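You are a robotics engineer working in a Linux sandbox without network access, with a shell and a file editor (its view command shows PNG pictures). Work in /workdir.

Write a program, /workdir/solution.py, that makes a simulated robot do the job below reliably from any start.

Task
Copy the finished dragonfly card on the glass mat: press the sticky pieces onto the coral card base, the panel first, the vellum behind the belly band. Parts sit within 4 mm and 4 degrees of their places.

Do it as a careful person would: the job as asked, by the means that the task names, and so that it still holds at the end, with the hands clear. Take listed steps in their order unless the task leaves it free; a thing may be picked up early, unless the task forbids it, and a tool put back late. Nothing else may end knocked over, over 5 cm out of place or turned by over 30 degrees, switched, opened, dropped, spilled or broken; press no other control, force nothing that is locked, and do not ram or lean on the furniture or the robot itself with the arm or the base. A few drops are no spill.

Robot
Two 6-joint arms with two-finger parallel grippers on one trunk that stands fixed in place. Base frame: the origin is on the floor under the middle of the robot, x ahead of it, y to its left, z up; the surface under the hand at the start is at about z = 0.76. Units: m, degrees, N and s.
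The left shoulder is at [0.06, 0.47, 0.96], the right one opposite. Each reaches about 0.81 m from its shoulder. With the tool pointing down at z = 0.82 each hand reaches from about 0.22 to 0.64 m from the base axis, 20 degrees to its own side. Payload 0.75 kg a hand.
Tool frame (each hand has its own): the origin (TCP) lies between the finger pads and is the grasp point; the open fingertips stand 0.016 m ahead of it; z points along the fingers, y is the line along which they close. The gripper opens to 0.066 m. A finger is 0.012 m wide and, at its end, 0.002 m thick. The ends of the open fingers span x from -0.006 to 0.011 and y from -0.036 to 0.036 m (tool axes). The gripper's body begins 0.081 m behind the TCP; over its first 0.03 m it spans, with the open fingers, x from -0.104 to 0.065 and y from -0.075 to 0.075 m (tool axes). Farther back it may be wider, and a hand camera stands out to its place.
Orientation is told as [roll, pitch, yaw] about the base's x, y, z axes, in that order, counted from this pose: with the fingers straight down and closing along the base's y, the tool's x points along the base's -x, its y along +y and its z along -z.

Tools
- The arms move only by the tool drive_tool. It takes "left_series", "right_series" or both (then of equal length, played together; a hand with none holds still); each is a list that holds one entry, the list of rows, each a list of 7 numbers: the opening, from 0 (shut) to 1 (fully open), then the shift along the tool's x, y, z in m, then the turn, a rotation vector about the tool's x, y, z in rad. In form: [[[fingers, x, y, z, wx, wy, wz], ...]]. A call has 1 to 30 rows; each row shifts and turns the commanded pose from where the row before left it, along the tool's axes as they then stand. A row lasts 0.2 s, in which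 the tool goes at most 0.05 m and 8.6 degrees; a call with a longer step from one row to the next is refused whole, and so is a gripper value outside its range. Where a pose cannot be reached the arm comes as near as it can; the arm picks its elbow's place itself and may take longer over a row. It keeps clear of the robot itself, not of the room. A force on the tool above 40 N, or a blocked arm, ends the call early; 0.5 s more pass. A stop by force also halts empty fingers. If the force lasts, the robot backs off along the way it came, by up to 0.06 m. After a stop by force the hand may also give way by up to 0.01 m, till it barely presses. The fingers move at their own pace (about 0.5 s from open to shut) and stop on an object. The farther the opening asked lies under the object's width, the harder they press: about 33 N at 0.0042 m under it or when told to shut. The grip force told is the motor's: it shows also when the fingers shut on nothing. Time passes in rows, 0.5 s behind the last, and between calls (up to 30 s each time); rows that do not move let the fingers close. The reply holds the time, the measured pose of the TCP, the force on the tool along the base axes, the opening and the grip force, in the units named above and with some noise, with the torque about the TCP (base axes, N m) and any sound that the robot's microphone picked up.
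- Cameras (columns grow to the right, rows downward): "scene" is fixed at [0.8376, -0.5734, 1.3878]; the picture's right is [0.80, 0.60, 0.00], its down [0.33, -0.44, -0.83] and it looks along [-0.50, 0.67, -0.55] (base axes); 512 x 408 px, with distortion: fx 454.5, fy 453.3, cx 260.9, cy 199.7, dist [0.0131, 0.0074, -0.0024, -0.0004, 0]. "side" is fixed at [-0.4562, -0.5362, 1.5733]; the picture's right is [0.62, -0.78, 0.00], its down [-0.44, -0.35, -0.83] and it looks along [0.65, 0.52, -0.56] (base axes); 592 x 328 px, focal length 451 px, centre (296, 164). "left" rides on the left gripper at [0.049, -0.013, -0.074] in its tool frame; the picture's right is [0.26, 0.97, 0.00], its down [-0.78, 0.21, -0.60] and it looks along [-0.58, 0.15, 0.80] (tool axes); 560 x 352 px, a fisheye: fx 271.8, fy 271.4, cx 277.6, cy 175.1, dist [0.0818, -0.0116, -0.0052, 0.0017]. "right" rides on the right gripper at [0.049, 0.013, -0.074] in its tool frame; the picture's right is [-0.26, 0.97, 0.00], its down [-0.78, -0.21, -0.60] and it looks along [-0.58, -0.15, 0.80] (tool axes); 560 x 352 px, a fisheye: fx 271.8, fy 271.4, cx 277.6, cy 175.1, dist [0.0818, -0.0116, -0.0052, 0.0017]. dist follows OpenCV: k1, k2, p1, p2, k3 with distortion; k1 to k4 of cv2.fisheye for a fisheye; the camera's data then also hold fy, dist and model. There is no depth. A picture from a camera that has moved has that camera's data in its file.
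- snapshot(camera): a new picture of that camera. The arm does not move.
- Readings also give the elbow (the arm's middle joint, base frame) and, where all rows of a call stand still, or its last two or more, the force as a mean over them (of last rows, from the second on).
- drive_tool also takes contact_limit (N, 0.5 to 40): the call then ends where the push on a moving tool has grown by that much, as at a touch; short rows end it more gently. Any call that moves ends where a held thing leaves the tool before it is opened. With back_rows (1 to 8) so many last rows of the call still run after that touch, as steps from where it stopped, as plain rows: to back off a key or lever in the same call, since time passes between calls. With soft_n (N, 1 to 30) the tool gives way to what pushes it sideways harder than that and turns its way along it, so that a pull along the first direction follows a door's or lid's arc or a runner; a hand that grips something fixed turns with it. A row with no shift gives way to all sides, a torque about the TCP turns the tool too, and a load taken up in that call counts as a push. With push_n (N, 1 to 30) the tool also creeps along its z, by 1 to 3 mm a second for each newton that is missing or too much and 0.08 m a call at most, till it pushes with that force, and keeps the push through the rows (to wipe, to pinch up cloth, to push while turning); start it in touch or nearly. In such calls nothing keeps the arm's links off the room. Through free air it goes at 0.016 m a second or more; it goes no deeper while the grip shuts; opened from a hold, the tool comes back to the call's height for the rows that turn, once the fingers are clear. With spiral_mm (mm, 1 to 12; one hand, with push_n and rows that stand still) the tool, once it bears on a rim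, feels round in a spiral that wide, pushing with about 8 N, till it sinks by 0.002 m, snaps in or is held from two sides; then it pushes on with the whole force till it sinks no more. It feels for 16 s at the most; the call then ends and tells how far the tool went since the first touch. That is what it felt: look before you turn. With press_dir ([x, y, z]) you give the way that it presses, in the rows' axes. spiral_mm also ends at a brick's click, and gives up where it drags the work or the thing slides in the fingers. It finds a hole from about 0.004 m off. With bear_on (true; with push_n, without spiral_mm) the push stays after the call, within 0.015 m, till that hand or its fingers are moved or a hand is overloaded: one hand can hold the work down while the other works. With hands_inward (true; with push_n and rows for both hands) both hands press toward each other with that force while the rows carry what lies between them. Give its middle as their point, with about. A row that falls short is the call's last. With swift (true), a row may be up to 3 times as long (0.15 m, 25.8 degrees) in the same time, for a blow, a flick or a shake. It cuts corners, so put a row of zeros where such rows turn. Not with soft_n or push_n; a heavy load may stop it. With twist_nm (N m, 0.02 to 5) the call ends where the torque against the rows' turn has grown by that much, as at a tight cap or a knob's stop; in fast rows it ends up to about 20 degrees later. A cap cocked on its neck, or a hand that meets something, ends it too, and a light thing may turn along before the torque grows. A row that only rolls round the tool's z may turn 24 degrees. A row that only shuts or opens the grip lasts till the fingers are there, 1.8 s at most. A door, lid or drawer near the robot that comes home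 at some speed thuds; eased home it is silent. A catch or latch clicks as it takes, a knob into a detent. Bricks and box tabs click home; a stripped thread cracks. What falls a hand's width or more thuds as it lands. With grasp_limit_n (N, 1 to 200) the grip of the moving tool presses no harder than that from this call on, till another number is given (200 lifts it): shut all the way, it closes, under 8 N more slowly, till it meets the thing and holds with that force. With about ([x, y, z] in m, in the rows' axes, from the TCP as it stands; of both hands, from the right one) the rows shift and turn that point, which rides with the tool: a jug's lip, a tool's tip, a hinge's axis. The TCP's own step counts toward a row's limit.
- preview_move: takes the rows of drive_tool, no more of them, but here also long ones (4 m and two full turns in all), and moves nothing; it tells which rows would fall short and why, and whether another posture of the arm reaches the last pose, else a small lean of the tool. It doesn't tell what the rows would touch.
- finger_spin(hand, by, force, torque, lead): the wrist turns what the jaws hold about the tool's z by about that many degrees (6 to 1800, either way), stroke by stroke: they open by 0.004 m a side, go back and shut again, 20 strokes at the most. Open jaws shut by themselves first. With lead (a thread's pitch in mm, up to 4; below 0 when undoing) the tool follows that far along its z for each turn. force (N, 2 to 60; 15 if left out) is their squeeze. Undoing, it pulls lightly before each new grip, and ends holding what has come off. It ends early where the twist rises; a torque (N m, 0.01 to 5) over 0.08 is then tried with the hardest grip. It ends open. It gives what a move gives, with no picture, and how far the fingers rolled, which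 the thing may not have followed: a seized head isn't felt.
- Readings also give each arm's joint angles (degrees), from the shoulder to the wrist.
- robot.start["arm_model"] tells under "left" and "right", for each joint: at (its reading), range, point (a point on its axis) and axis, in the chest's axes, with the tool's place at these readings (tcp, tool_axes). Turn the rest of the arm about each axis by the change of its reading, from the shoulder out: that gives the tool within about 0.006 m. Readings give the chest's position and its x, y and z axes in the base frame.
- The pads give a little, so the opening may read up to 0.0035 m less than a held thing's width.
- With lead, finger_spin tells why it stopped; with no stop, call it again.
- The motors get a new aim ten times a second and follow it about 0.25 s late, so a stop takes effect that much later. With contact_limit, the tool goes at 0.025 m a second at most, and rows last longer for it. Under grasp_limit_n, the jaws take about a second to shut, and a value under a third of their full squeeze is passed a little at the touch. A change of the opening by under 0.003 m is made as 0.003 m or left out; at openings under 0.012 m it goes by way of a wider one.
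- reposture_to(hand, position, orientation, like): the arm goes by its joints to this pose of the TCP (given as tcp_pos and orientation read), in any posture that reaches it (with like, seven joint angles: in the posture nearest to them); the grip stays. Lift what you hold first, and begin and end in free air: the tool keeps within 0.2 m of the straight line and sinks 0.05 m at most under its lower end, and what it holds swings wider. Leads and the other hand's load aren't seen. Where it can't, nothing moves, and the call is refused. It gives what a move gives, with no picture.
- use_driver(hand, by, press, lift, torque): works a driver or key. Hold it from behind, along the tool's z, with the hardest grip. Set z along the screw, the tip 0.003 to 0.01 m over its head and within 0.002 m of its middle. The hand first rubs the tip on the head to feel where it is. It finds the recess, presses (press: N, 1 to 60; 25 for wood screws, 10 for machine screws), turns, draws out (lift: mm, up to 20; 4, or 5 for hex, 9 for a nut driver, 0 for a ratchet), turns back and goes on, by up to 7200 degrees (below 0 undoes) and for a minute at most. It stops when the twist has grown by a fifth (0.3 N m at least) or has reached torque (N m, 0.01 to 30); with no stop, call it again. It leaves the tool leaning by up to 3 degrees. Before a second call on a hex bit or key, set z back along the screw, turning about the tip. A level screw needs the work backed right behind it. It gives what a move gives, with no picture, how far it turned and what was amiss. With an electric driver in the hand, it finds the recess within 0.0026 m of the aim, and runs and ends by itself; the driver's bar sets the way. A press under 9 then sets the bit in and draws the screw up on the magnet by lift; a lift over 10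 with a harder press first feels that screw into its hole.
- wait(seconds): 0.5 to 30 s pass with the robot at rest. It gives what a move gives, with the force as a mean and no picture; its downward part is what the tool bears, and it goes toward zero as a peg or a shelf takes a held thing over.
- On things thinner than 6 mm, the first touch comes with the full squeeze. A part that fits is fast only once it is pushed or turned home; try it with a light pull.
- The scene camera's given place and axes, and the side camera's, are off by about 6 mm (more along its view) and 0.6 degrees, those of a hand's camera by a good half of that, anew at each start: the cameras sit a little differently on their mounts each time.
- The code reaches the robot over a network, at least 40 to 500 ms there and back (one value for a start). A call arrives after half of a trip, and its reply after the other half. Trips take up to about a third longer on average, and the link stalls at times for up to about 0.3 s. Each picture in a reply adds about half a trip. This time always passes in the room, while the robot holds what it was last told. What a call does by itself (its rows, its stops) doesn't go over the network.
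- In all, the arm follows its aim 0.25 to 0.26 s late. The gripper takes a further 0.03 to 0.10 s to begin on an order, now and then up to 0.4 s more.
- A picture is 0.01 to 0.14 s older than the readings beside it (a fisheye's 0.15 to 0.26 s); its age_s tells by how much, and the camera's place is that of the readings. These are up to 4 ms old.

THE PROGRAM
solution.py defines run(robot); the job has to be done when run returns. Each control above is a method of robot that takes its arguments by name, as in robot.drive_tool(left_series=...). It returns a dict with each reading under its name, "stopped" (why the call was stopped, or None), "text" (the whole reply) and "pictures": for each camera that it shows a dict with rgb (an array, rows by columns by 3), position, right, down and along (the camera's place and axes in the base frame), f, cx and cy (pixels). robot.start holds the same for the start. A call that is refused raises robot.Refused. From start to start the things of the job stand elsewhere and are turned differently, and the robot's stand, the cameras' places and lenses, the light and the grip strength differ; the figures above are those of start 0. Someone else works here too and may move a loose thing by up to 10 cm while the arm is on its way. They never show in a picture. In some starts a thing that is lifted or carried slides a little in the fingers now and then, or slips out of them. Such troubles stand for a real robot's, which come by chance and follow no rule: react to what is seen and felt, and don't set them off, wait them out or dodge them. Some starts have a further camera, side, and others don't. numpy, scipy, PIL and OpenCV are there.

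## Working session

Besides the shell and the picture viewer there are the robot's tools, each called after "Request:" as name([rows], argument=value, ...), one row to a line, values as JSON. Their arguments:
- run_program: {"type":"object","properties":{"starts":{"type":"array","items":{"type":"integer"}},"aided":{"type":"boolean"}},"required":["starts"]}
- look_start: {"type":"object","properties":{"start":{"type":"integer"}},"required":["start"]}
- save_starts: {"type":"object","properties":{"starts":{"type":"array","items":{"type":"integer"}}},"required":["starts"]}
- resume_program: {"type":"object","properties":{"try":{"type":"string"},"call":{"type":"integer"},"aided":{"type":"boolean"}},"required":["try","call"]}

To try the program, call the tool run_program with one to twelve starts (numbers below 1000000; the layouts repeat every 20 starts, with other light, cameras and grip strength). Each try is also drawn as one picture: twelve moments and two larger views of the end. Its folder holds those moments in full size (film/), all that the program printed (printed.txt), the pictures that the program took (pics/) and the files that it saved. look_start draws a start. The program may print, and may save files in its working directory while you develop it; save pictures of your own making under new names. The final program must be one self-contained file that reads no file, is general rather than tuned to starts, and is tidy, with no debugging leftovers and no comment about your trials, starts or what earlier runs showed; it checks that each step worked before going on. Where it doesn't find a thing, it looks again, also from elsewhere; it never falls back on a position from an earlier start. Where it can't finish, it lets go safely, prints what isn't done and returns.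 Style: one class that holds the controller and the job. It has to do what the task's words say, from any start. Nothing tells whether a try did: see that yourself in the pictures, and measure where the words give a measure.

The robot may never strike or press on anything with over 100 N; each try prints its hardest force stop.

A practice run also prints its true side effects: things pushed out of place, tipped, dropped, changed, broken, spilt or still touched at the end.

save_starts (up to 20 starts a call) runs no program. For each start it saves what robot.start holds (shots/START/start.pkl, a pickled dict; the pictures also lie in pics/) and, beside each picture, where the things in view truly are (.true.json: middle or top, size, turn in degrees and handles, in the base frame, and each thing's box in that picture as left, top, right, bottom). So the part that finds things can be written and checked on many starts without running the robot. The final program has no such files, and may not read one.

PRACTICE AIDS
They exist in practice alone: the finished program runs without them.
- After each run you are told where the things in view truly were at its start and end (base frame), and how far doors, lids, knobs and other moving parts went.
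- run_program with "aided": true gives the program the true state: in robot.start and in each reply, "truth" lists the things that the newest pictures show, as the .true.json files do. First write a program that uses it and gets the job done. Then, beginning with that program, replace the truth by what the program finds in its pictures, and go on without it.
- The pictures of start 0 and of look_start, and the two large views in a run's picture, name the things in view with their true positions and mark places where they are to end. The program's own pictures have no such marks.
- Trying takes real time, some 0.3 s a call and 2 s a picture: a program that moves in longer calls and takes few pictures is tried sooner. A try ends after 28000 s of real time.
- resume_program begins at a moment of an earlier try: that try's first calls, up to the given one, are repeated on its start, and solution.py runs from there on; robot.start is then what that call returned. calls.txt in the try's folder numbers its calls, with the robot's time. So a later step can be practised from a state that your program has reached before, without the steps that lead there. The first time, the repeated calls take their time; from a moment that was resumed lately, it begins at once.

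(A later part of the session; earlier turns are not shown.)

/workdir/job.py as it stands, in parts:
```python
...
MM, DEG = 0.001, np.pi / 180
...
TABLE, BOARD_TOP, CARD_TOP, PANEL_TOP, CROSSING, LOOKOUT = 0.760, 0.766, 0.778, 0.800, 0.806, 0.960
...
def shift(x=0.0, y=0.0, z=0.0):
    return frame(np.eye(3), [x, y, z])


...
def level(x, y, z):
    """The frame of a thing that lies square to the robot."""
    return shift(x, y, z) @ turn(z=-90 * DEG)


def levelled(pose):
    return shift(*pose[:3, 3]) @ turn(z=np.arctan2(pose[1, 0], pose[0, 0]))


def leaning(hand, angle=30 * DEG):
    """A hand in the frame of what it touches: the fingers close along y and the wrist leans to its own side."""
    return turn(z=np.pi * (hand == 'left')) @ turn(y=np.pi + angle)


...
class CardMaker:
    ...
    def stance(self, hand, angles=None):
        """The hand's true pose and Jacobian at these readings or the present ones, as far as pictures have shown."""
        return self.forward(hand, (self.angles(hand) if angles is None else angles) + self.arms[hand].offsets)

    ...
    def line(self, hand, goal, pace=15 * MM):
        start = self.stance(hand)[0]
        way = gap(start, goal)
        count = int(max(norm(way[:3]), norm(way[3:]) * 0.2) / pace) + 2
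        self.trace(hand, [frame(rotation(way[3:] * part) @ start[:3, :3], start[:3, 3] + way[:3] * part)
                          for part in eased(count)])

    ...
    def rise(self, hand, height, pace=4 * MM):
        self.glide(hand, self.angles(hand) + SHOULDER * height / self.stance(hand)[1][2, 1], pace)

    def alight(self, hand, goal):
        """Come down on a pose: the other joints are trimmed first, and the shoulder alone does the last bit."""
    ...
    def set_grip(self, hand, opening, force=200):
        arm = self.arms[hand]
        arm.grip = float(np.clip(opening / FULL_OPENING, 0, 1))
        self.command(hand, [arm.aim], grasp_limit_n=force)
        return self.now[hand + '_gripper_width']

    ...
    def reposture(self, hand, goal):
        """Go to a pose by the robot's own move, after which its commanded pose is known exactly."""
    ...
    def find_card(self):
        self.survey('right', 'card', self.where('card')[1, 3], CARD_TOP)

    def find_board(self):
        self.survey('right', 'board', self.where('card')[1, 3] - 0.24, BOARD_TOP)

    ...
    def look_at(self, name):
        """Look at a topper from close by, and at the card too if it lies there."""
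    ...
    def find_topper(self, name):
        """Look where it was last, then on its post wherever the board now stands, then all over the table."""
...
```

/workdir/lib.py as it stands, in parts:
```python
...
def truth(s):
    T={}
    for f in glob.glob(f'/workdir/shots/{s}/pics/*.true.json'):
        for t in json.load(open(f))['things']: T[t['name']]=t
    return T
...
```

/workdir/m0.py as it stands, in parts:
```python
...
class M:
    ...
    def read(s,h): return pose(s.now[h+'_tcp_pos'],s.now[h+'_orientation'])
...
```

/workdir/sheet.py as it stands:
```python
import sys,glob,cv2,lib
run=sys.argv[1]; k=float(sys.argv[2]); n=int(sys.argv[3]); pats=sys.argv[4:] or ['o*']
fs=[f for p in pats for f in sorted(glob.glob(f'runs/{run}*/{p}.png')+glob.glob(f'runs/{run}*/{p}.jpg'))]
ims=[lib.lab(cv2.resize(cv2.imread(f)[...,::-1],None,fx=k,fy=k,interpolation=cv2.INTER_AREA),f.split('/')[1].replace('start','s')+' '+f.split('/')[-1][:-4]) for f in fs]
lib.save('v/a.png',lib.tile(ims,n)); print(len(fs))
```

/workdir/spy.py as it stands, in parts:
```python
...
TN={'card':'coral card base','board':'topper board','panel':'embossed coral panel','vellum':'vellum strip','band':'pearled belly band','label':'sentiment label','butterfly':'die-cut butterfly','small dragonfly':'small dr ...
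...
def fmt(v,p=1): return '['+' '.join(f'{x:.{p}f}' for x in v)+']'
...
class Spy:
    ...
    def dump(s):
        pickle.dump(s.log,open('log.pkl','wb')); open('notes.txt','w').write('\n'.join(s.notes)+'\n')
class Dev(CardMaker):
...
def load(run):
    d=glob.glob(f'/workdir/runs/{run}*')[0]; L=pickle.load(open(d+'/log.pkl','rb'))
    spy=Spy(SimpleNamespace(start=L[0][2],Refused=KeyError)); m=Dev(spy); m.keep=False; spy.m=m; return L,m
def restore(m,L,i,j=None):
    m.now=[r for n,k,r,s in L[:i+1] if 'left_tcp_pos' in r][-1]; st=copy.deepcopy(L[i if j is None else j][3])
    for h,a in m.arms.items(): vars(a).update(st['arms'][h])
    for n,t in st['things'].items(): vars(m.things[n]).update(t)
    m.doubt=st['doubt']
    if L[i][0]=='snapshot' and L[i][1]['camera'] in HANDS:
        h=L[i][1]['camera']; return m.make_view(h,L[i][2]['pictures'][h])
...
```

View /workdir/v/a.png

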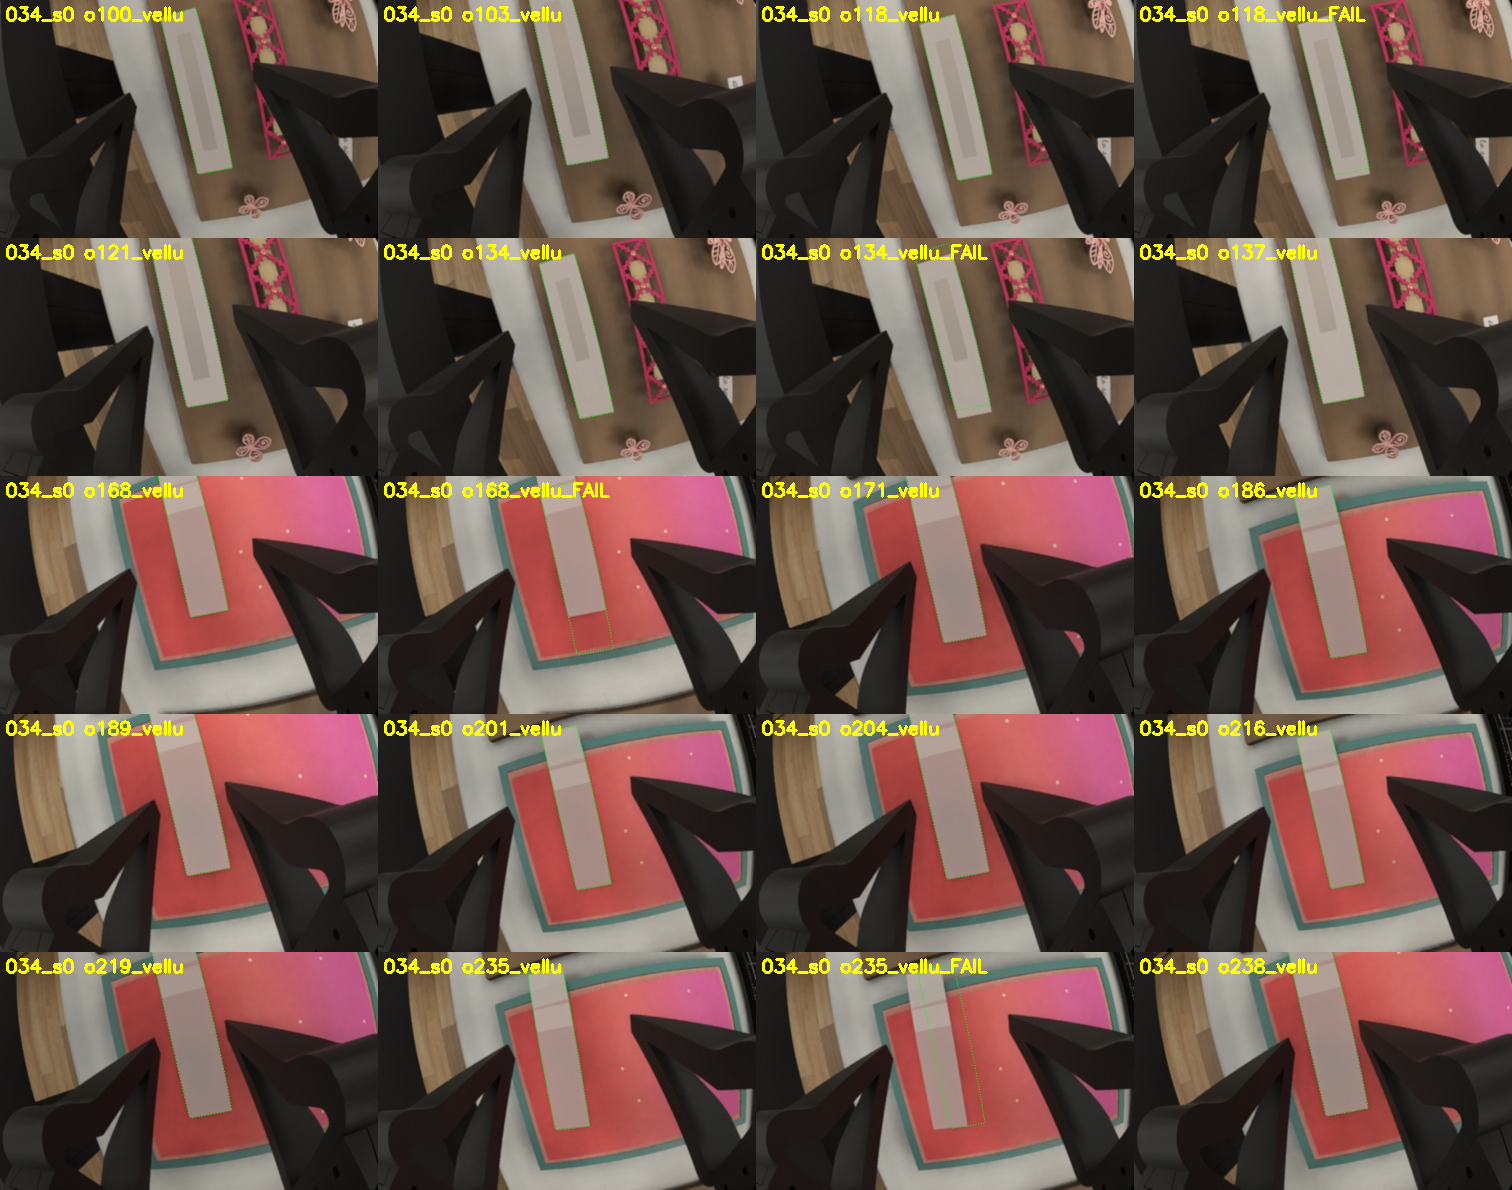

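```bash
cd /workdir && for r in 020 021 022 024 025; do echo "== $r"; grep -n "" runs/$r*/printed.txt | grep -v -E "hover|down|touch|push|over|laid" | tail -32 | cut -c1-150; done; for i in 14 15 16; do echo "--- e$i"; cat e$i.py; done
```

```text
== 020
18:   9.5 0.0268 3.5 ([0.294, -0.127, 0.791], -95.0, 3, [0.789, 0.792])
19:TRY 3 0.008 True (133, 138, 148)
21:   -1.3 0.0268 3.0 ([0.295, -0.126, 0.782], -96.0, 0, [0.781, 0.783])
22:   -0.1 0.0268 3.2 ([0.294, -0.126, 0.783], -96.0, 0, [0.782, 0.784])
23:   5.0 0.0268 3.3 ([0.295, -0.124, 0.789], -96.0, 2, [0.788, 0.79])
24:   9.2 0.0268 3.2 ([0.294, -0.125, 0.792], -96.0, 3, [0.79, 0.793])
25:   11.4 0.0268 3.0 ([0.294, -0.126, 0.794], -95.0, 4, [0.792, 0.795])
26:   13.3 0.027 3.5 ([0.295, -0.124, 0.795], -96.0, 4, [0.793, 0.797])
27:   12.2 0.0268 2.9 ([0.294, -0.124, 0.792], -96.0, 3, [0.79, 0.794])
28:TRY 8 0.008 True (133, 137, 148)
30:   -1.2 0.0268 8.5 ([0.292, -0.124, 0.782], -96.0, 0, [0.782, 0.783])
31:   -0.2 0.0268 9.2 ([0.292, -0.124, 0.783], -96.0, 0, [0.782, 0.784])
32:   5.0 0.0268 8.8 ([0.292, -0.124, 0.788], -96.0, 2, [0.787, 0.789])
33:   9.1 0.0268 9.0 ([0.294, -0.123, 0.792], -96.0, 3, [0.79, 0.794])
34:   12.7 0.0268 8.5 ([0.295, -0.123, 0.795], -96.0, 4, [0.794, 0.797])
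35:   12.2 0.0268 9.4 ([0.294, -0.124, 0.794], -96.0, 4, [0.792, 0.796])
36:   11.8 0.0268 8.8 ([0.292, -0.124, 0.794], -96.0, 4, [0.792, 0.796])
39: first 0.0129
40: grip 0.0129 6.8
41: lifted False (39, 72, 113) [ 404.67 -189.41  810.19    0.42    0.09  -94.74] 0.0129 ([0.396, -0.189, 0.809], -96.0, 0, [0.808, 0.811])
47: PRESSED 7 ([0.38, 0.074, 0.779], -91.0, 0, [0.778, 0.78]) ([0.385, 0.1, 0.777], -90.0, 0, [0.776, 0.778])
50: first 0.0127
51: grip 0.0127 7.8
52: lifted True (69, 74, 113) [387.92  75.93 804.82   0.24   2.06 -90.07] 0.0127 ([0.382, 0.076, 0.804], -91.0, 0, [0.803, 0.805])
58: PRESSED 11 ([0.384, 0.068, 0.779], -90.0, 0, [0.778, 0.78]) ([0.384, 0.1, 0.777], -90.0, 0, [0.776, 0.778])
61: first 0.0129
62: grip 0.0129 5.6
63: lifted True (59, 75, 113) [386.67  70.15 805.57   0.02   2.64 -90.46] 0.0129 ([0.383, 0.068, 0.804], -90.0, 0, [0.803, 0.806])
69: PRESSED 18 ([0.382, 0.068, 0.779], -89.0, 0, [0.778, 0.78]) ([0.384, 0.1, 0.777], -90.0, 0, [0.776, 0.778])
72: first 0.0127
73: grip 0.0127 8.3
74: lifted True (52, 69, 113) [387.08  70.35 807.29  -0.24   1.43 -89.55] 0.0127 ([0.384, 0.069, 0.806], -90.0, 0, [0.805, 0.807])
== 021
1:resumed; differs by [-0.  0.  0.]
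3:STOPPED 77 stopped in row 5 (right hand): the force on the tool passed its limit at 48 N (the readings are from after the stop); the commanded pose 
5:pressed ([0.386, 0.099, 0.779], -90.0, 0, [0.778, 0.78]) ([0.385, 0.1, 0.777], -90.0, 0, [0.776, 0.778])
8: first 0.0268
9: grip 0.0268 3.6
10: lifted True (104, 105, 148) [ 301.87 -129.44  803.14   -3.85   -0.26  -95.35] 0.0268 ([0.298, -0.128, 0.803], -95.0, 7, [0.801, 0.806])
11:STOPPED 96 stopped in row 6 (right hand): the held thing left the tool; the commanded pose is now the measured one
17: PRESSED ([0.309, -0.066, 0.794], -109.0, 4, [0.789, 0.799])
20: first 0.0002
21: grip 0.0002 0.1
22: lifted False (6, 49, 113) [ 405.31 -195.51  809.32    0.11    0.02  -96.16] 0.0002 ([0.396, -0.153, 0.789], -109.0, 4, [0.786, 0.793])
28: PRESSED 10 ([0.396, -0.153, 0.789], -108.0, 4, [0.786, 0.793]) ([0.385, 0.099, 0.777], -90.0, 0, [0.776, 0.778])
31: first 0.0
32: grip 0.0 0.2
33: lifted False (0, 47, 113) [438.52  64.08 807.19   0.38   0.06 -90.37] 0.0 ([0.396, -0.153, 0.789], -108.0, 4, [0.786, 0.793])
34:STUCK ([0.385, 0.099, 0.777], -90.0, 0, [0.776, 0.778])
== 022
1:fingers True (92, 102, 102)
2:board 0.32142800092697144 True (88, 89, 176) [ 364.72 -133.17  766.      0.      0.    -95.24]
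3:TRY True (133, 134, 148)
5:   1.8 0.0268 ([0.297, -0.127, 0.783], -95.0, 0, [0.782, 0.783]) ([0.372, -0.134, 0.771], -95.0, 0, [0.76, 0.782])
6:   4.9 0.0268 ([0.297, -0.128, 0.784], -95.0, 2, [0.782, 0.786]) ([0.372, -0.134, 0.771], -95.0, 0, [0.76, 0.782])
7:   6.0 0.0268 ([0.297, -0.128, 0.784], -95.0, 0, [0.782, 0.786]) ([0.372, -0.134, 0.771], -95.0, 0, [0.76, 0.782])
8:   9.3 0.0268 ([0.297, -0.127, 0.785], -95.0, 0, [0.782, 0.789]) ([0.372, -0.134, 0.771], -95.0, 0, [0.76, 0.782])
9:STOPPED 26 stopped in row 3 (right hand): the held thing left the tool; the commanded pose is now the measured one
10:   14.0 0.0061 ([0.297, -0.128, 0.782], -95.0, 0, [0.782, 0.783]) ([0.372, -0.134, 0.771], -95.0, 0, [0.76, 0.782])
== 024
13:0 4 3.2 [-3.43  0.36  0.27 -0.23] -6.1 0.0127
14:0 5 4.0 [-3.47  0.35  0.26 -0.14] -5.9 0.0127
15:0 6 4.5 [-3.54  0.41  0.35 -0.24] -5.5 0.0127
16:0 7 5.1 [-3.61  0.41  0.29 -0.17] -6.8 0.0127
17:0 8 7.3 [-3.51  0.4   0.22 -0.3 ] -6.5 0.0127
18:0 9 8.5 [-3.5   0.36  0.19 -0.16] -6.0 0.0127
19:0 10 9.8 [-3.47  0.3   0.19 -0.05] -6.9 0.0127
20:[ 0.   -0.29 -0.09  0.41 -0.1  -0.  ]
26:10 1 2.1 [-3.28 -0.22  0.35  0.15] -5.7 0.0127
27:10 2 -0.1 [-0.82 -0.09  0.38  0.07] 3.6 0.0127
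28:10 3 1.8 [-3.73  0.19  0.16 -0.24] -5.5 0.0127
29:10 4 2.1 [-3.67  0.52  0.32  0.11] -6.5 0.0127
30:10 5 5.1 [-3.73  0.37  0.21 -0.45] -5.4 0.0127
31:10 6 6.1 [-3.6   0.73  0.37 -0.37] -5.5 0.0127
32:10 7 5.8 [-3.71  0.66  0.29 -0.33] -6.2 0.0127
33:10 8 7.5 [-3.49  0.33  0.23 -0.24] -5.5 0.0127
34:10 9 11.0 [-3.48  0.02  0.1  -0.15] -5.6 0.0127
35:10 10 11.5 [-3.5  -0.03  0.41  0.11] -5.9 0.0127
36:[ 0.   -0.29 -0.09  0.41 -0.1  -0.  ]
40:TRY True (137, 138, 148)
42:   -1.9 -0.53 0.0268 ([0.296, -0.128, 0.782], -95.0, 0, [0.782, 0.783]) ([0.371, -0.134, 0.771], -95.0, 0, [0.76, 0.782])
43:   2.6 0.21 0.0268 ([0.297, -0.127, 0.784], -95.0, 0, [0.782, 0.787]) ([0.371, -0.134, 0.771], -95.0, 0, [0.76, 0.782])
44:   8.3 -0.63 0.0268 ([0.299, -0.126, 0.787], -95.0, 11, [0.781, 0.793]) ([0.371, -0.134, 0.771], -95.0, 0, [0.76, 0.782])
45:   10.1 -1.01 0.0268 ([0.299, -0.126, 0.787], -96.0, 12, [0.78, 0.795]) ([0.371, -0.134, 0.771], -95.0, 0, [0.76, 0.782])
46:   13.4 -0.71 0.0268 ([0.299, -0.126, 0.789], -96.0, 15, [0.779, 0.798]) ([0.371, -0.134, 0.771], -95.0, 0, [0.76, 0.782])
47:   16.9 0.07 0.0268 ([0.297, -0.125, 0.79], -95.0, 17, [0.778, 0.801]) ([0.371, -0.134, 0.771], -95.0, 0, [0.76, 0.782])
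48:   20.2 -0.45 0.0268 ([0.298, -0.126, 0.791], -95.0, 20, [0.777, 0.805]) ([0.371, -0.134, 0.771], -95.0, 0, [0.76, 0.782])
49:   25.6 -0.41 0.0268 ([0.298, -0.126, 0.793], -95.0, 24, [0.776, 0.81]) ([0.371, -0.134, 0.771], -95.0, 0, [0.76, 0.782])
50:   30.1 -0.77 0.0268 ([0.297, -0.126, 0.795], -95.0, 27, [0.776, 0.815]) ([0.371, -0.134, 0.771], -95.0, 0, [0.76, 0.782])
51:   39.9 -0.84 0.0268 ([0.298, -0.126, 0.8], -96.0, 35, [0.775, 0.824]) ([0.371, -0.134, 0.771], -95.0, 0, [0.76, 0.782])
52:   51.3 -0.25 0.0268 ([0.298, -0.125, 0.806], -96.0, 43, [0.776, 0.836]) ([0.371, -0.134, 0.771], -95.0, 0, [0.76, 0.782])
53:[ 0.   -0.17 -0.07  0.26 -0.01 -0.  ]
== 025
1:resumed; differs by [0. 0. 0.]
2:before [True, True] ([0.385, 0.1, 0.777], -90.0) [(([0.386, 0.099, 0.779], -90.0), array([ 4.49, -2.59,  0.  ]))]
4:[-0.15 -0.09 -0.12  0.04 -0.14 -0.13]
5:[ 1.92 -3.21  0.29  0.06 -0.07 -0.26] [ 0.5   0.17 -1.57 -0.01  0.46  0.34]
9: grip 0.0127 6.8 [-0.63  1.73  1.7   0.1  -0.14  0.06]
10: lifted False (39, 70, 113) [ 407.57 -192.4   810.92    0.43    0.11  -95.7 ] 0.0127 ([0.403, -0.19, 0.81], -95.0, 0, [0.809, 0.812])
11: board ([0.371, -0.134, 0.771], -95.0, 0, [0.76, 0.782])
17:pressed [True, False, True] ([0.385, 0.1, 0.777], -90.0) [(([0.386, 0.099, 0.779], -90.0), array([ 4.69, -2.29,  0.05])), (([0.433, 0.066, 0.781], 
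18:[ 1.73  0.28  0.48  0.46 -0.4  -0.16]
20:TRY 0 True (136, 137, 148)
21:   0 5 -0.8 0.0268 ([0.297, -0.127, 0.782], -95.0, 0, [0.782, 0.783]) (0, [0.76, 0.782])
22:   0 10 -1.1 0.0266 ([0.297, -0.127, 0.782], -95.0, 0, [0.781, 0.783]) (0, [0.76, 0.782])
23:   0 15 -0.2 0.026 ([0.297, -0.127, 0.782], -95.0, 0, [0.781, 0.783]) (0, [0.76, 0.782])
24:   3 15 1.3 0.0262 ([0.296, -0.129, 0.784], -95.0, 0, [0.783, 0.784]) (0, [0.76, 0.784])
25:   6 15 4.3 0.0262 ([0.297, -0.128, 0.787], -95.0, 1, [0.785, 0.788]) (1, [0.76, 0.787])
26:   10 15 7.8 0.0264 ([0.295, -0.129, 0.79], -95.0, 3, [0.789, 0.791]) (3, [0.76, 0.791])
27:TRY 0.015 True (119, 119, 148)
28:   3 0 0.9 0.0268 ([0.295, -0.129, 0.782], -95.0, 0, [0.781, 0.783]) (0, [0.76, 0.782])
29:   6 0 5.2 0.0268 ([0.296, -0.13, 0.784], -95.0, 1, [0.779, 0.789]) (0, [0.76, 0.782])
30:   10 0 10.7 0.0268 ([0.298, -0.128, 0.784], -95.0, 1, [0.775, 0.793]) (0, [0.76, 0.782])
31:   15 0 15.2 0.0268 ([0.297, -0.131, 0.786], -95.0, 1, [0.775, 0.797]) (0, [0.76, 0.782])
32:   25 0 23.7 0.0268 ([0.295, -0.134, 0.792], -95.0, 1, [0.779, 0.806]) (0, [0.76, 0.782])
--- e14
def run(robot):
    spy=Spy(robot); m=CardMaker(spy); spy.m=m; h='right'
    try:
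        resync(m,'left',[.33,.36,1.0],[0,0,0])
        survey_right(m); survey_card(m)
        n='vellum'
        m.travel(h,lean(m.where('board')@shift(SEAT[n][0]*MM,SEAT[n][1]*MM,.1))); v=m.snap(h); m.fit(v,m.things['board'],9)
        m.put(n,m.where('board')@shift(*np.array(SEAT[n])*MM),FLAT*[.1,.1,2,1,1,.5])
        for force,depth in ((3,.002),(2,.005),(3,.008),(8,.008)):
            m.set_grip(h,.045); G=lambda dz:tipat(flat(m.where(n))@shift(0,0,dz))
            m.line(h,G(.03),25*MM); m.line(h,G(.012)); m.loosen(n,FLAT*[.3,.3,1,1,1,1]); v=m.snap(h); print('TRY',force,depth,m.fit(v,m.things[n],9),m.last)
            m.settle(h,G(.008)); m.line(h,G(-depth),4*MM); m.settle(h,G(-depth),tries=2); print(' down',mmdeg(m.gap(G(-depth),m.tool(h))))
            m.set_grip(h,0,force); m.set_grip(h,0,force)
            for dz in (0,.003,.006,.009,.012,.012,.012):
                if dz: m.line(h,G(dz-depth),3*MM)
                v=m.snap(h); print('  ',round((m.tool(h)[2,3]-G(-depth)[2,3])*1e3,1),m.now[h+'_gripper_width'],m.now[h+'_grasp_force'],tr(spy,n))
                if m.now[h+'_gripper_width']<.024: break
            else: m.line(h,G(-depth+.001),3*MM)
            m.set_grip(h,.045); m.line(h,G(.03),5*MM)
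        n='label'; off,yaw,w=GR[n]; op=.032
        m.travel(h,lean(m.where('board')@shift(SEAT[n][0]*MM,SEAT[n][1]*MM,.1))); v=m.snap(h); m.fit(v,m.things['board'],9)
        m.put(n,m.where('board')@shift(*np.array(SEAT[n])*MM),FLAT*[.1,.1,2,1,1,.5])
        grasp(m,n,op,.002,5,look=False)
        goal=lambda:m.where('card')@shift(.03,0,.0026)
        for F in (7,11,18):
            lay(m,n,goal,.026,.001)
            press(m,flat(m.where(n)),F); m.snap(h); print(' PRESSED',F,tr(spy,n),tr(spy,'card'))
            grasp(m,n,op,.002,8,look=False)
            if tr(spy,n)[0][2]<.79 or tr(spy,'card')[2]>0: print('STUCK',tr(spy,'card')); break
    finally: spy.dump()
--- e15
def run(robot):
    spy,m=resume(robot,'019',68); h='right'
    try:
        press(m,flat(m.where('panel')),20,35,hold=15); m.snap(h); print('pressed',tr(spy,'panel'),tr(spy,'card'))
        n='vellum'; fetch(m,n,.0055,4,30); goal=lambda:m.where('card')@shift(*np.array(PLACE[n])*MM)
        lay(m,n,goal,.04,.0055)
        press(m,flat(m.where(n)),10,30,hold=10); m.snap(h); print(' PRESSED',tr(spy,n))
        n='label'; fetch(m,n,.002,5,33)
        for F in (10,20,30):
            lay(m,n,goal,.026,.001)
            press(m,flat(m.where(n)),F,33,hold=15); m.snap(h); print(' PRESSED',F,tr(spy,n),tr(spy,'card'))
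            grasp(m,n,.032,.002,4,tip=33,look=False)
            if tr(spy,n)[0][2]<.79 or tr(spy,'card')[2]>0: print('STUCK',tr(spy,'card')); break
    finally: spy.dump()
--- e16
def run(robot):
    spy=Spy(robot); m=CardMaker(spy); spy.m=m; h='right'
    try:
        resync(m,'left',[.33,.36,1.0],[0,0,0])
        survey_right(m)
        n='vellum'
        m.travel(h,lean(m.where('board')@shift(SEAT[n][0]*MM,SEAT[n][1]*MM,.1))); v=m.snap(h); m.fit(v,m.things['board'],9)
        m.put(n,m.where('board')@shift(*np.array(SEAT[n])*MM),FLAT*[.1,.1,2,1,1,.5])
        force,depth=4,.006
        m.set_grip(h,.045); G=lambda dz,x=.054:tipat(flat(m.where(n))@shift(x,0,dz))
        m.line(h,G(.03,0),25*MM); m.line(h,G(.012,0)); v=m.snap(h); print('TRY',m.fit(v,m.things[n],9),m.last)
        m.line(h,G(.012)); m.settle(h,G(.008)); m.line(h,G(-depth),4*MM); m.settle(h,G(-depth),tries=2); print(' down',mmdeg(m.gap(G(-depth),m.tool(h))))
        m.set_grip(h,0,force); m.set_grip(h,0,force)
        for dz in (0,3,6,9,12,16,20):
            P=m.where(n); T=P@shift(x=-.046)@turn(y=-dz/100)@shift(x=.046)@inv(P)@G(-depth)
            if dz: m.line(h,T,3*MM)
            v=m.snap(h); keep(m,v,[],str(dz)); print('  ',round((m.tool(h)[2,3]-G(-depth)[2,3])*1e3,1),m.now[h+'_gripper_width'],tr(spy,n),tr(spy,'board'))
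            if m.now[h+'_gripper_width']<.024: break
    finally: spy.dump()
```

```bash
cd /workdir && python3 sheet.py 026 0.36 4 'o*'
```

```text
11
```

View /workdir/v/a.png

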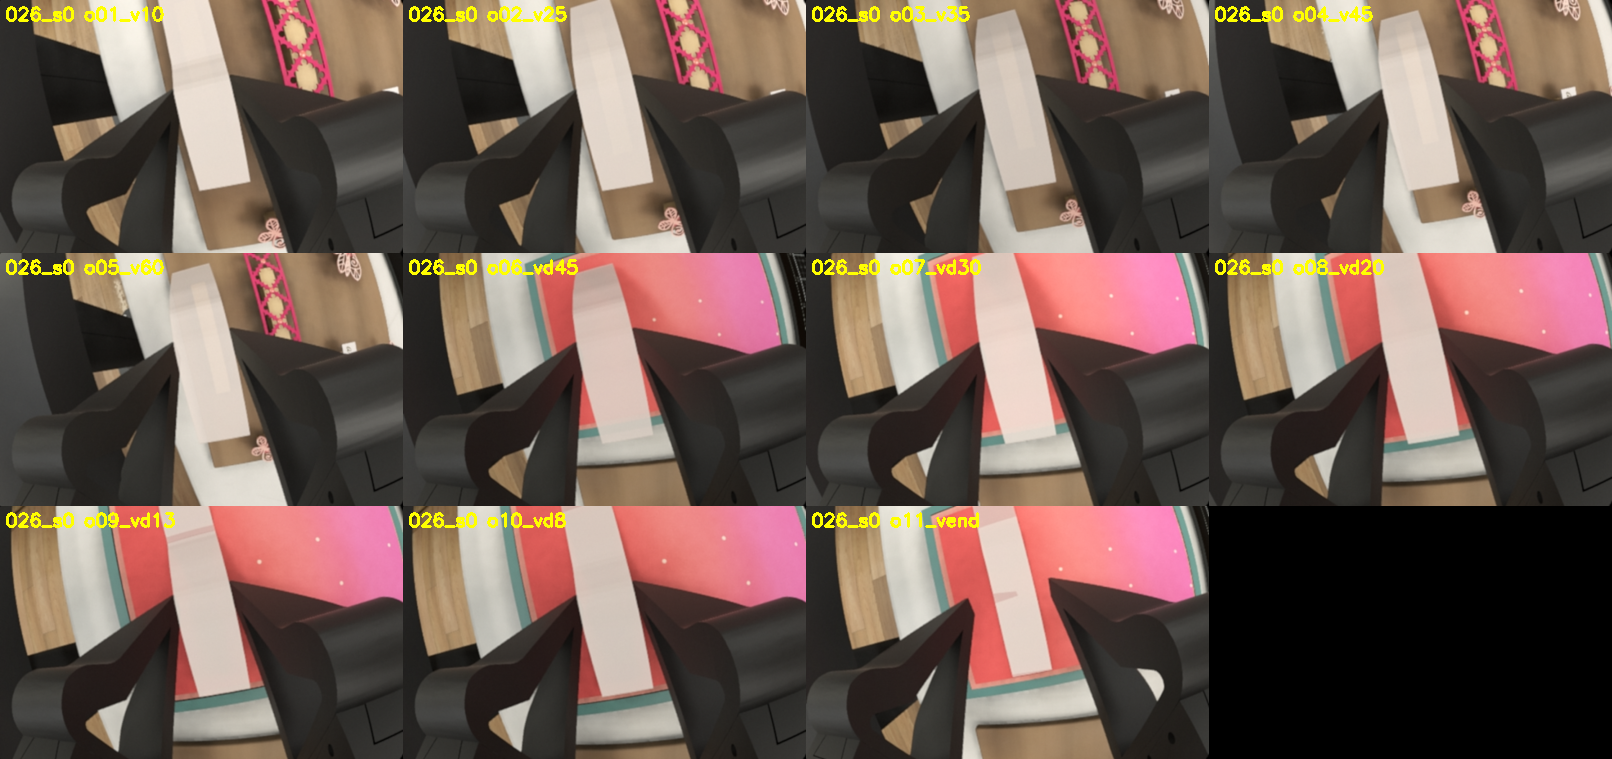

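```bash
cd /workdir && cat > t20.py <<'EOF'
exec(open('job.py').read()); exec(open('spy.py').read())
L,m=load(sys.argv[1]); a,b=int(sys.argv[2]),int(sys.argv[3]); names=sys.argv[4:]; h='left' if 'panel' in names[:1] else 'right'
for i,(n,kw,r,st) in enumerate(L):
    if i<a or i>b: continue
    t={x['name']:x for x in r.get('truth') or []}
    s=' '.join(str((t[TN[k]]['centre'],t[TN[k]]['yaw'],t[TN[k]]['tilt'],t[TN[k]]['foot_top_z'])) if TN[k] in t else '-' for k in names)
    if 'right_tcp_pos' in r and st:
        restore(m,L,i); print(i,n[:5],len(kw.get(h+'_series',[[]])[0]),fmt(m.stance(h)[0][:3,3]*1e3),r[h+'_gripper_width'],r[h+'_grasp_force'],s)
    else: print(i,n[:5],s)
EOF
python3 t20.py 034 110 116 vellum board;  python3 t20.py 034 145 165 vellum board; python3 sheet.py 034 0.6 2 'o150*' 'o152*'; python3 - <<'E'
import pickle
L=pickle.load(open('/workdir/runs/034_start0/log.pkl','rb'))
print([t for t in L[148][2]['truth'] if 'vellum' in t['name']])
E
```

```text
110 drive 6 [297.9 -146.3 777.3] 0.0448 0.0 ([0.296, -0.127, 0.782], -95.0, 0, [0.782, 0.783]) ([0.371, -0.134, 0.771], -95.0, 0, [0.76, 0.782])
111 drive 5 [297.1 -147.0 775.6] 0.0448 0.1 ([0.296, -0.127, 0.782], -95.0, 0, [0.782, 0.783]) ([0.371, -0.134, 0.771], -95.0, 0, [0.76, 0.782])
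112 drive 1 [296.8 -147.1 775.5] 0.0268 3.1 ([0.296, -0.127, 0.782], -95.0, 0, [0.782, 0.783]) ([0.371, -0.134, 0.771], -95.0, 0, [0.76, 0.782])
113 drive 27 [296.3 -148.7 800.7] 0.0032 0.1 ([0.296, -0.131, 0.782], -95.0, 0, [0.781, 0.783]) ([0.371, -0.137, 0.771], -95.0, 0, [0.76, 0.782])
114 drive 1 [296.1 -148.7 800.6] 0.011 0.1 ([0.296, -0.131, 0.782], -95.0, 0, [0.781, 0.783]) ([0.371, -0.137, 0.771], -95.0, 0, [0.76, 0.782])
115 drive 13 [303.0 -142.9 824.1] 0.011 0.1 ([0.296, -0.131, 0.782], -95.0, 0, [0.781, 0.783]) ([0.371, -0.137, 0.771], -95.0, 0, [0.76, 0.782])
116 drive 5 [297.4 -128.2 814.8] 0.011 0.1 ([0.296, -0.131, 0.782], -95.0, 0, [0.781, 0.783]) ([0.371, -0.137, 0.771], -95.0, 0, [0.76, 0.782])
145 drive 5 [297.6 -154.7 774.5] 0.0445 0.0 ([0.296, -0.133, 0.782], -94.0, 0, [0.781, 0.783]) ([0.371, -0.138, 0.771], -94.0, 0, [0.76, 0.782])
146 drive 5 [297.1 -155.7 772.8] 0.0445 0.0 ([0.296, -0.133, 0.782], -94.0, 0, [0.781, 0.783]) ([0.371, -0.138, 0.771], -94.0, 0, [0.76, 0.782])
147 drive 1 [297.6 -154.0 773.5] 0.0268 3.1 ([0.296, -0.132, 0.782], -94.0, 0, [0.782, 0.783]) ([0.371, -0.138, 0.771], -94.0, 0, [0.76, 0.782])
148 drive 27 [295.8 -154.6 839.0] 0.0268 2.0 ([0.293, -0.149, 0.808], -94.0, 56, [0.772, 0.844]) ([0.365, -0.161, 0.771], -91.0, 0, [0.76, 0.782])
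149 drive 24 [341.6 80.9 843.8] 0.0268 2.1 ([0.339, 0.068, 0.814], -86.0, 80, [0.78, 0.849]) ([0.365, -0.161, 0.771], -91.0, 0, [0.76, 0.782])
150 snaps ([0.339, 0.068, 0.815], -86.0, 80, [0.78, 0.849]) ([0.365, -0.161, 0.771], -91.0, 0, [0.76, 0.782])
151 drive 22 [341.6 80.7 791.3] 0.0268 2.3 ([0.34, 0.076, 0.788], -90.0, 21, [0.78, 0.796]) ([0.365, -0.161, 0.771], -91.0, 0, [0.76, 0.782])
152 snaps ([0.34, 0.076, 0.788], -90.0, 21, [0.78, 0.796]) ([0.365, -0.161, 0.771], -91.0, 0, [0.76, 0.782])
153 drive 9 [344.5 80.6 787.5] 0.0268 2.5 ([0.343, 0.076, 0.786], -91.0, 17, [0.78, 0.792]) ([0.365, -0.161, 0.771], -91.0, 0, [0.76, 0.782])
154 drive 5 [344.7 80.4 786.5] 0.0268 2.3 ([0.343, 0.076, 0.785], -90.0, 16, [0.78, 0.791]) ([0.365, -0.161, 0.771], -91.0, 0, [0.76, 0.782])
155 drive 5 [344.0 81.3 786.9] 0.0268 2.2 ([0.342, 0.077, 0.786], -90.0, 17, [0.78, 0.791]) ([0.365, -0.161, 0.771], -91.0, 0, [0.76, 0.782])
156 drive 5 [344.7 81.1 785.9] 0.0268 2.5 ([0.343, 0.077, 0.785], -91.0, 12, [0.78, 0.79]) ([0.365, -0.161, 0.771], -91.0, 0, [0.76, 0.782])
157 drive 5 [344.1 80.3 784.7] 0.0268 2.1 ([0.342, 0.076, 0.785], -91.0, 6, [0.78, 0.79]) ([0.365, -0.161, 0.771], -91.0, 0, [0.76, 0.782])
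158 drive 5 [343.5 80.3 783.6] 0.0268 2.4 ([0.342, 0.076, 0.784], -91.0, 10, [0.78, 0.788]) ([0.365, -0.161, 0.771], -91.0, 0, [0.76, 0.782])
159 drive 5 [342.9 79.1 781.3] 0.0268 2.4 ([0.341, 0.075, 0.783], -91.0, 3, [0.78, 0.787]) ([0.365, -0.161, 0.771], -91.0, 0, [0.76, 0.782])
160 drive 5 [342.7 78.9 780.2] 0.0268 2.3 ([0.341, 0.075, 0.784], -91.0, 4, [0.78, 0.787]) ([0.365, -0.161, 0.771], -91.0, 0, [0.76, 0.782])
161 drive 5 [342.8 79.0 780.1] 0.0268 3.1 ([0.341, 0.075, 0.784], -91.0, 4, [0.78, 0.787]) ([0.365, -0.161, 0.771], -91.0, 0, [0.76, 0.782])
162 drive 5 [342.8 79.0 780.2] 0.0268 2.5 ([0.341, 0.075, 0.784], -91.0, 4, [0.78, 0.787]) ([0.365, -0.161, 0.771], -91.0, 0, [0.76, 0.782])
163 drive 1 [343.0 79.1 780.3] 0.0348 0.1 ([0.342, 0.126, 0.779], 89.0, 180, [0.778, 0.781]) ([0.365, -0.161, 0.771], -91.0, 0, [0.76, 0.782])
164 drive 8 [344.5 81.3 788.9] 0.0348 0.0 ([0.342, 0.126, 0.779], 89.0, 180, [0.778, 0.781]) ([0.365, -0.161, 0.771], -91.0, 0, [0.76, 0.782])
165 drive 8 [346.9 84.9 808.7] 0.0348 0.0 ([0.342, 0.126, 0.779], 89.0, 180, [0.778, 0.781]) ([0.365, -0.161, 0.771], -91.0, 0, [0.76, 0.782])
2
[{'name': 'vellum strip', 'centre': [0.293, -0.149, 0.808], 'size': [0.123, 0.027, 0.001], 'yaw': -94.0, 'tilt': 56, 'foot_top_z': [0.772, 0.844]}]
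```

View /workdir/v/a.png

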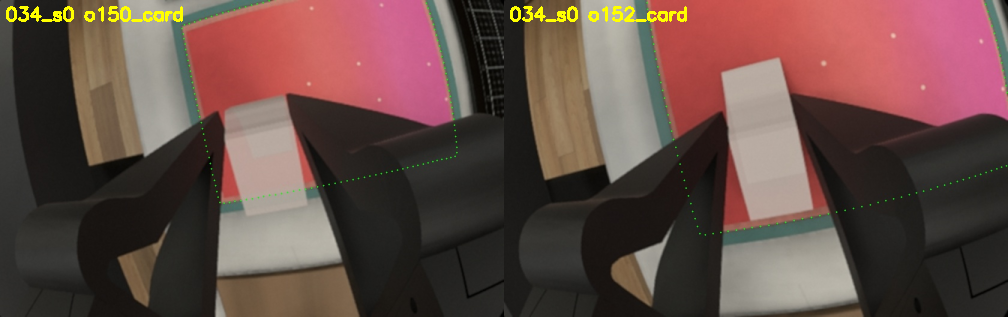

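```bash
cd /workdir && cat > e26.py <<'EOF'
def counter():
    import os
    n=int(open('/workdir/counter').read()); open('/workdir/counter','w').write(str(n+1)); return n
def run(robot):
    spy=Spy(robot); m=Dev(spy); spy.m=m; h='right'; n='vellum'
    try:
        k={(0.296,-0.127):0}.get(None,None)
        try: k=counter()
        except Exception as e: print(e); k=0
        m.reposture('left', level(0.38, 0.3, LOOKOUT + 0.03) @ leaning('left')); m.reposture('right', level(0.39, -0.03, LOOKOUT) @ leaning('right'))
        m.find_card(); m.find_board(); m.find_topper(n); t=m.things[n]
        def tv():
            v=spy.truth[TN[n]]; b=spy.truth[TN['board']]; return f"{v['centre'][1]} t{v['tilt']} {v['foot_top_z']} | {b['centre'][1]} t{b['tilt']} {b['foot_top_z'][1]}"
        def peel(x,depth,F,path,back=False):
            P=levelled(t.pose); G=lambda dx,dz:P@shift((x+dx)*MM,0,(dz-depth)*MM)@leaning(h)
            m.set_grip(h,.045); m.line(h,G(0,depth+12)); m.alight(h,G(0,0)); m.set_grip(h,0,F); print('PEEL',k,x,depth,F,m.now['right_grasp_force'],tv())
            for dx,dz in path:
                m.line(h,G(dx,dz),3*MM); print('  ',fmt((inv(G(0,0)@inv(leaning(h)))@m.stance(h)[0])[[0,2],3]/MM,0),m.now['right_gripper_width'],tv())
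            if back:
                for dx,dz in path[::-3]: m.line(h,G(dx,dz),3*MM)
                m.alight(h,G(0,1)); m.set_grip(h,.045,F); m.rise(h,.025); print(' back',tv())
        Z=(3,6,9,12,16,20,25,30,40,55,70,90)
        if k==0:
            peel(47,10,5,[(-z*z/200,z) for z in Z[:7]],True); m.look_at(n); peel(0,8,5,[(0,z) for z in Z[:8]])
        if k==1: peel(18,9,8,[(0,z) for z in Z])
        if k==2: peel(18,9,5,[(-z*.35,z) for z in Z])
        if k==3: peel(28,9,5,[(-z*.35,z) for z in Z])
    except InterruptedError as e: print(e,tv())
    finally: spy.dump()
EOF
echo 0 > counter; cat job.py spy.py e26.py > solution.py
```

```text
(no output)
```

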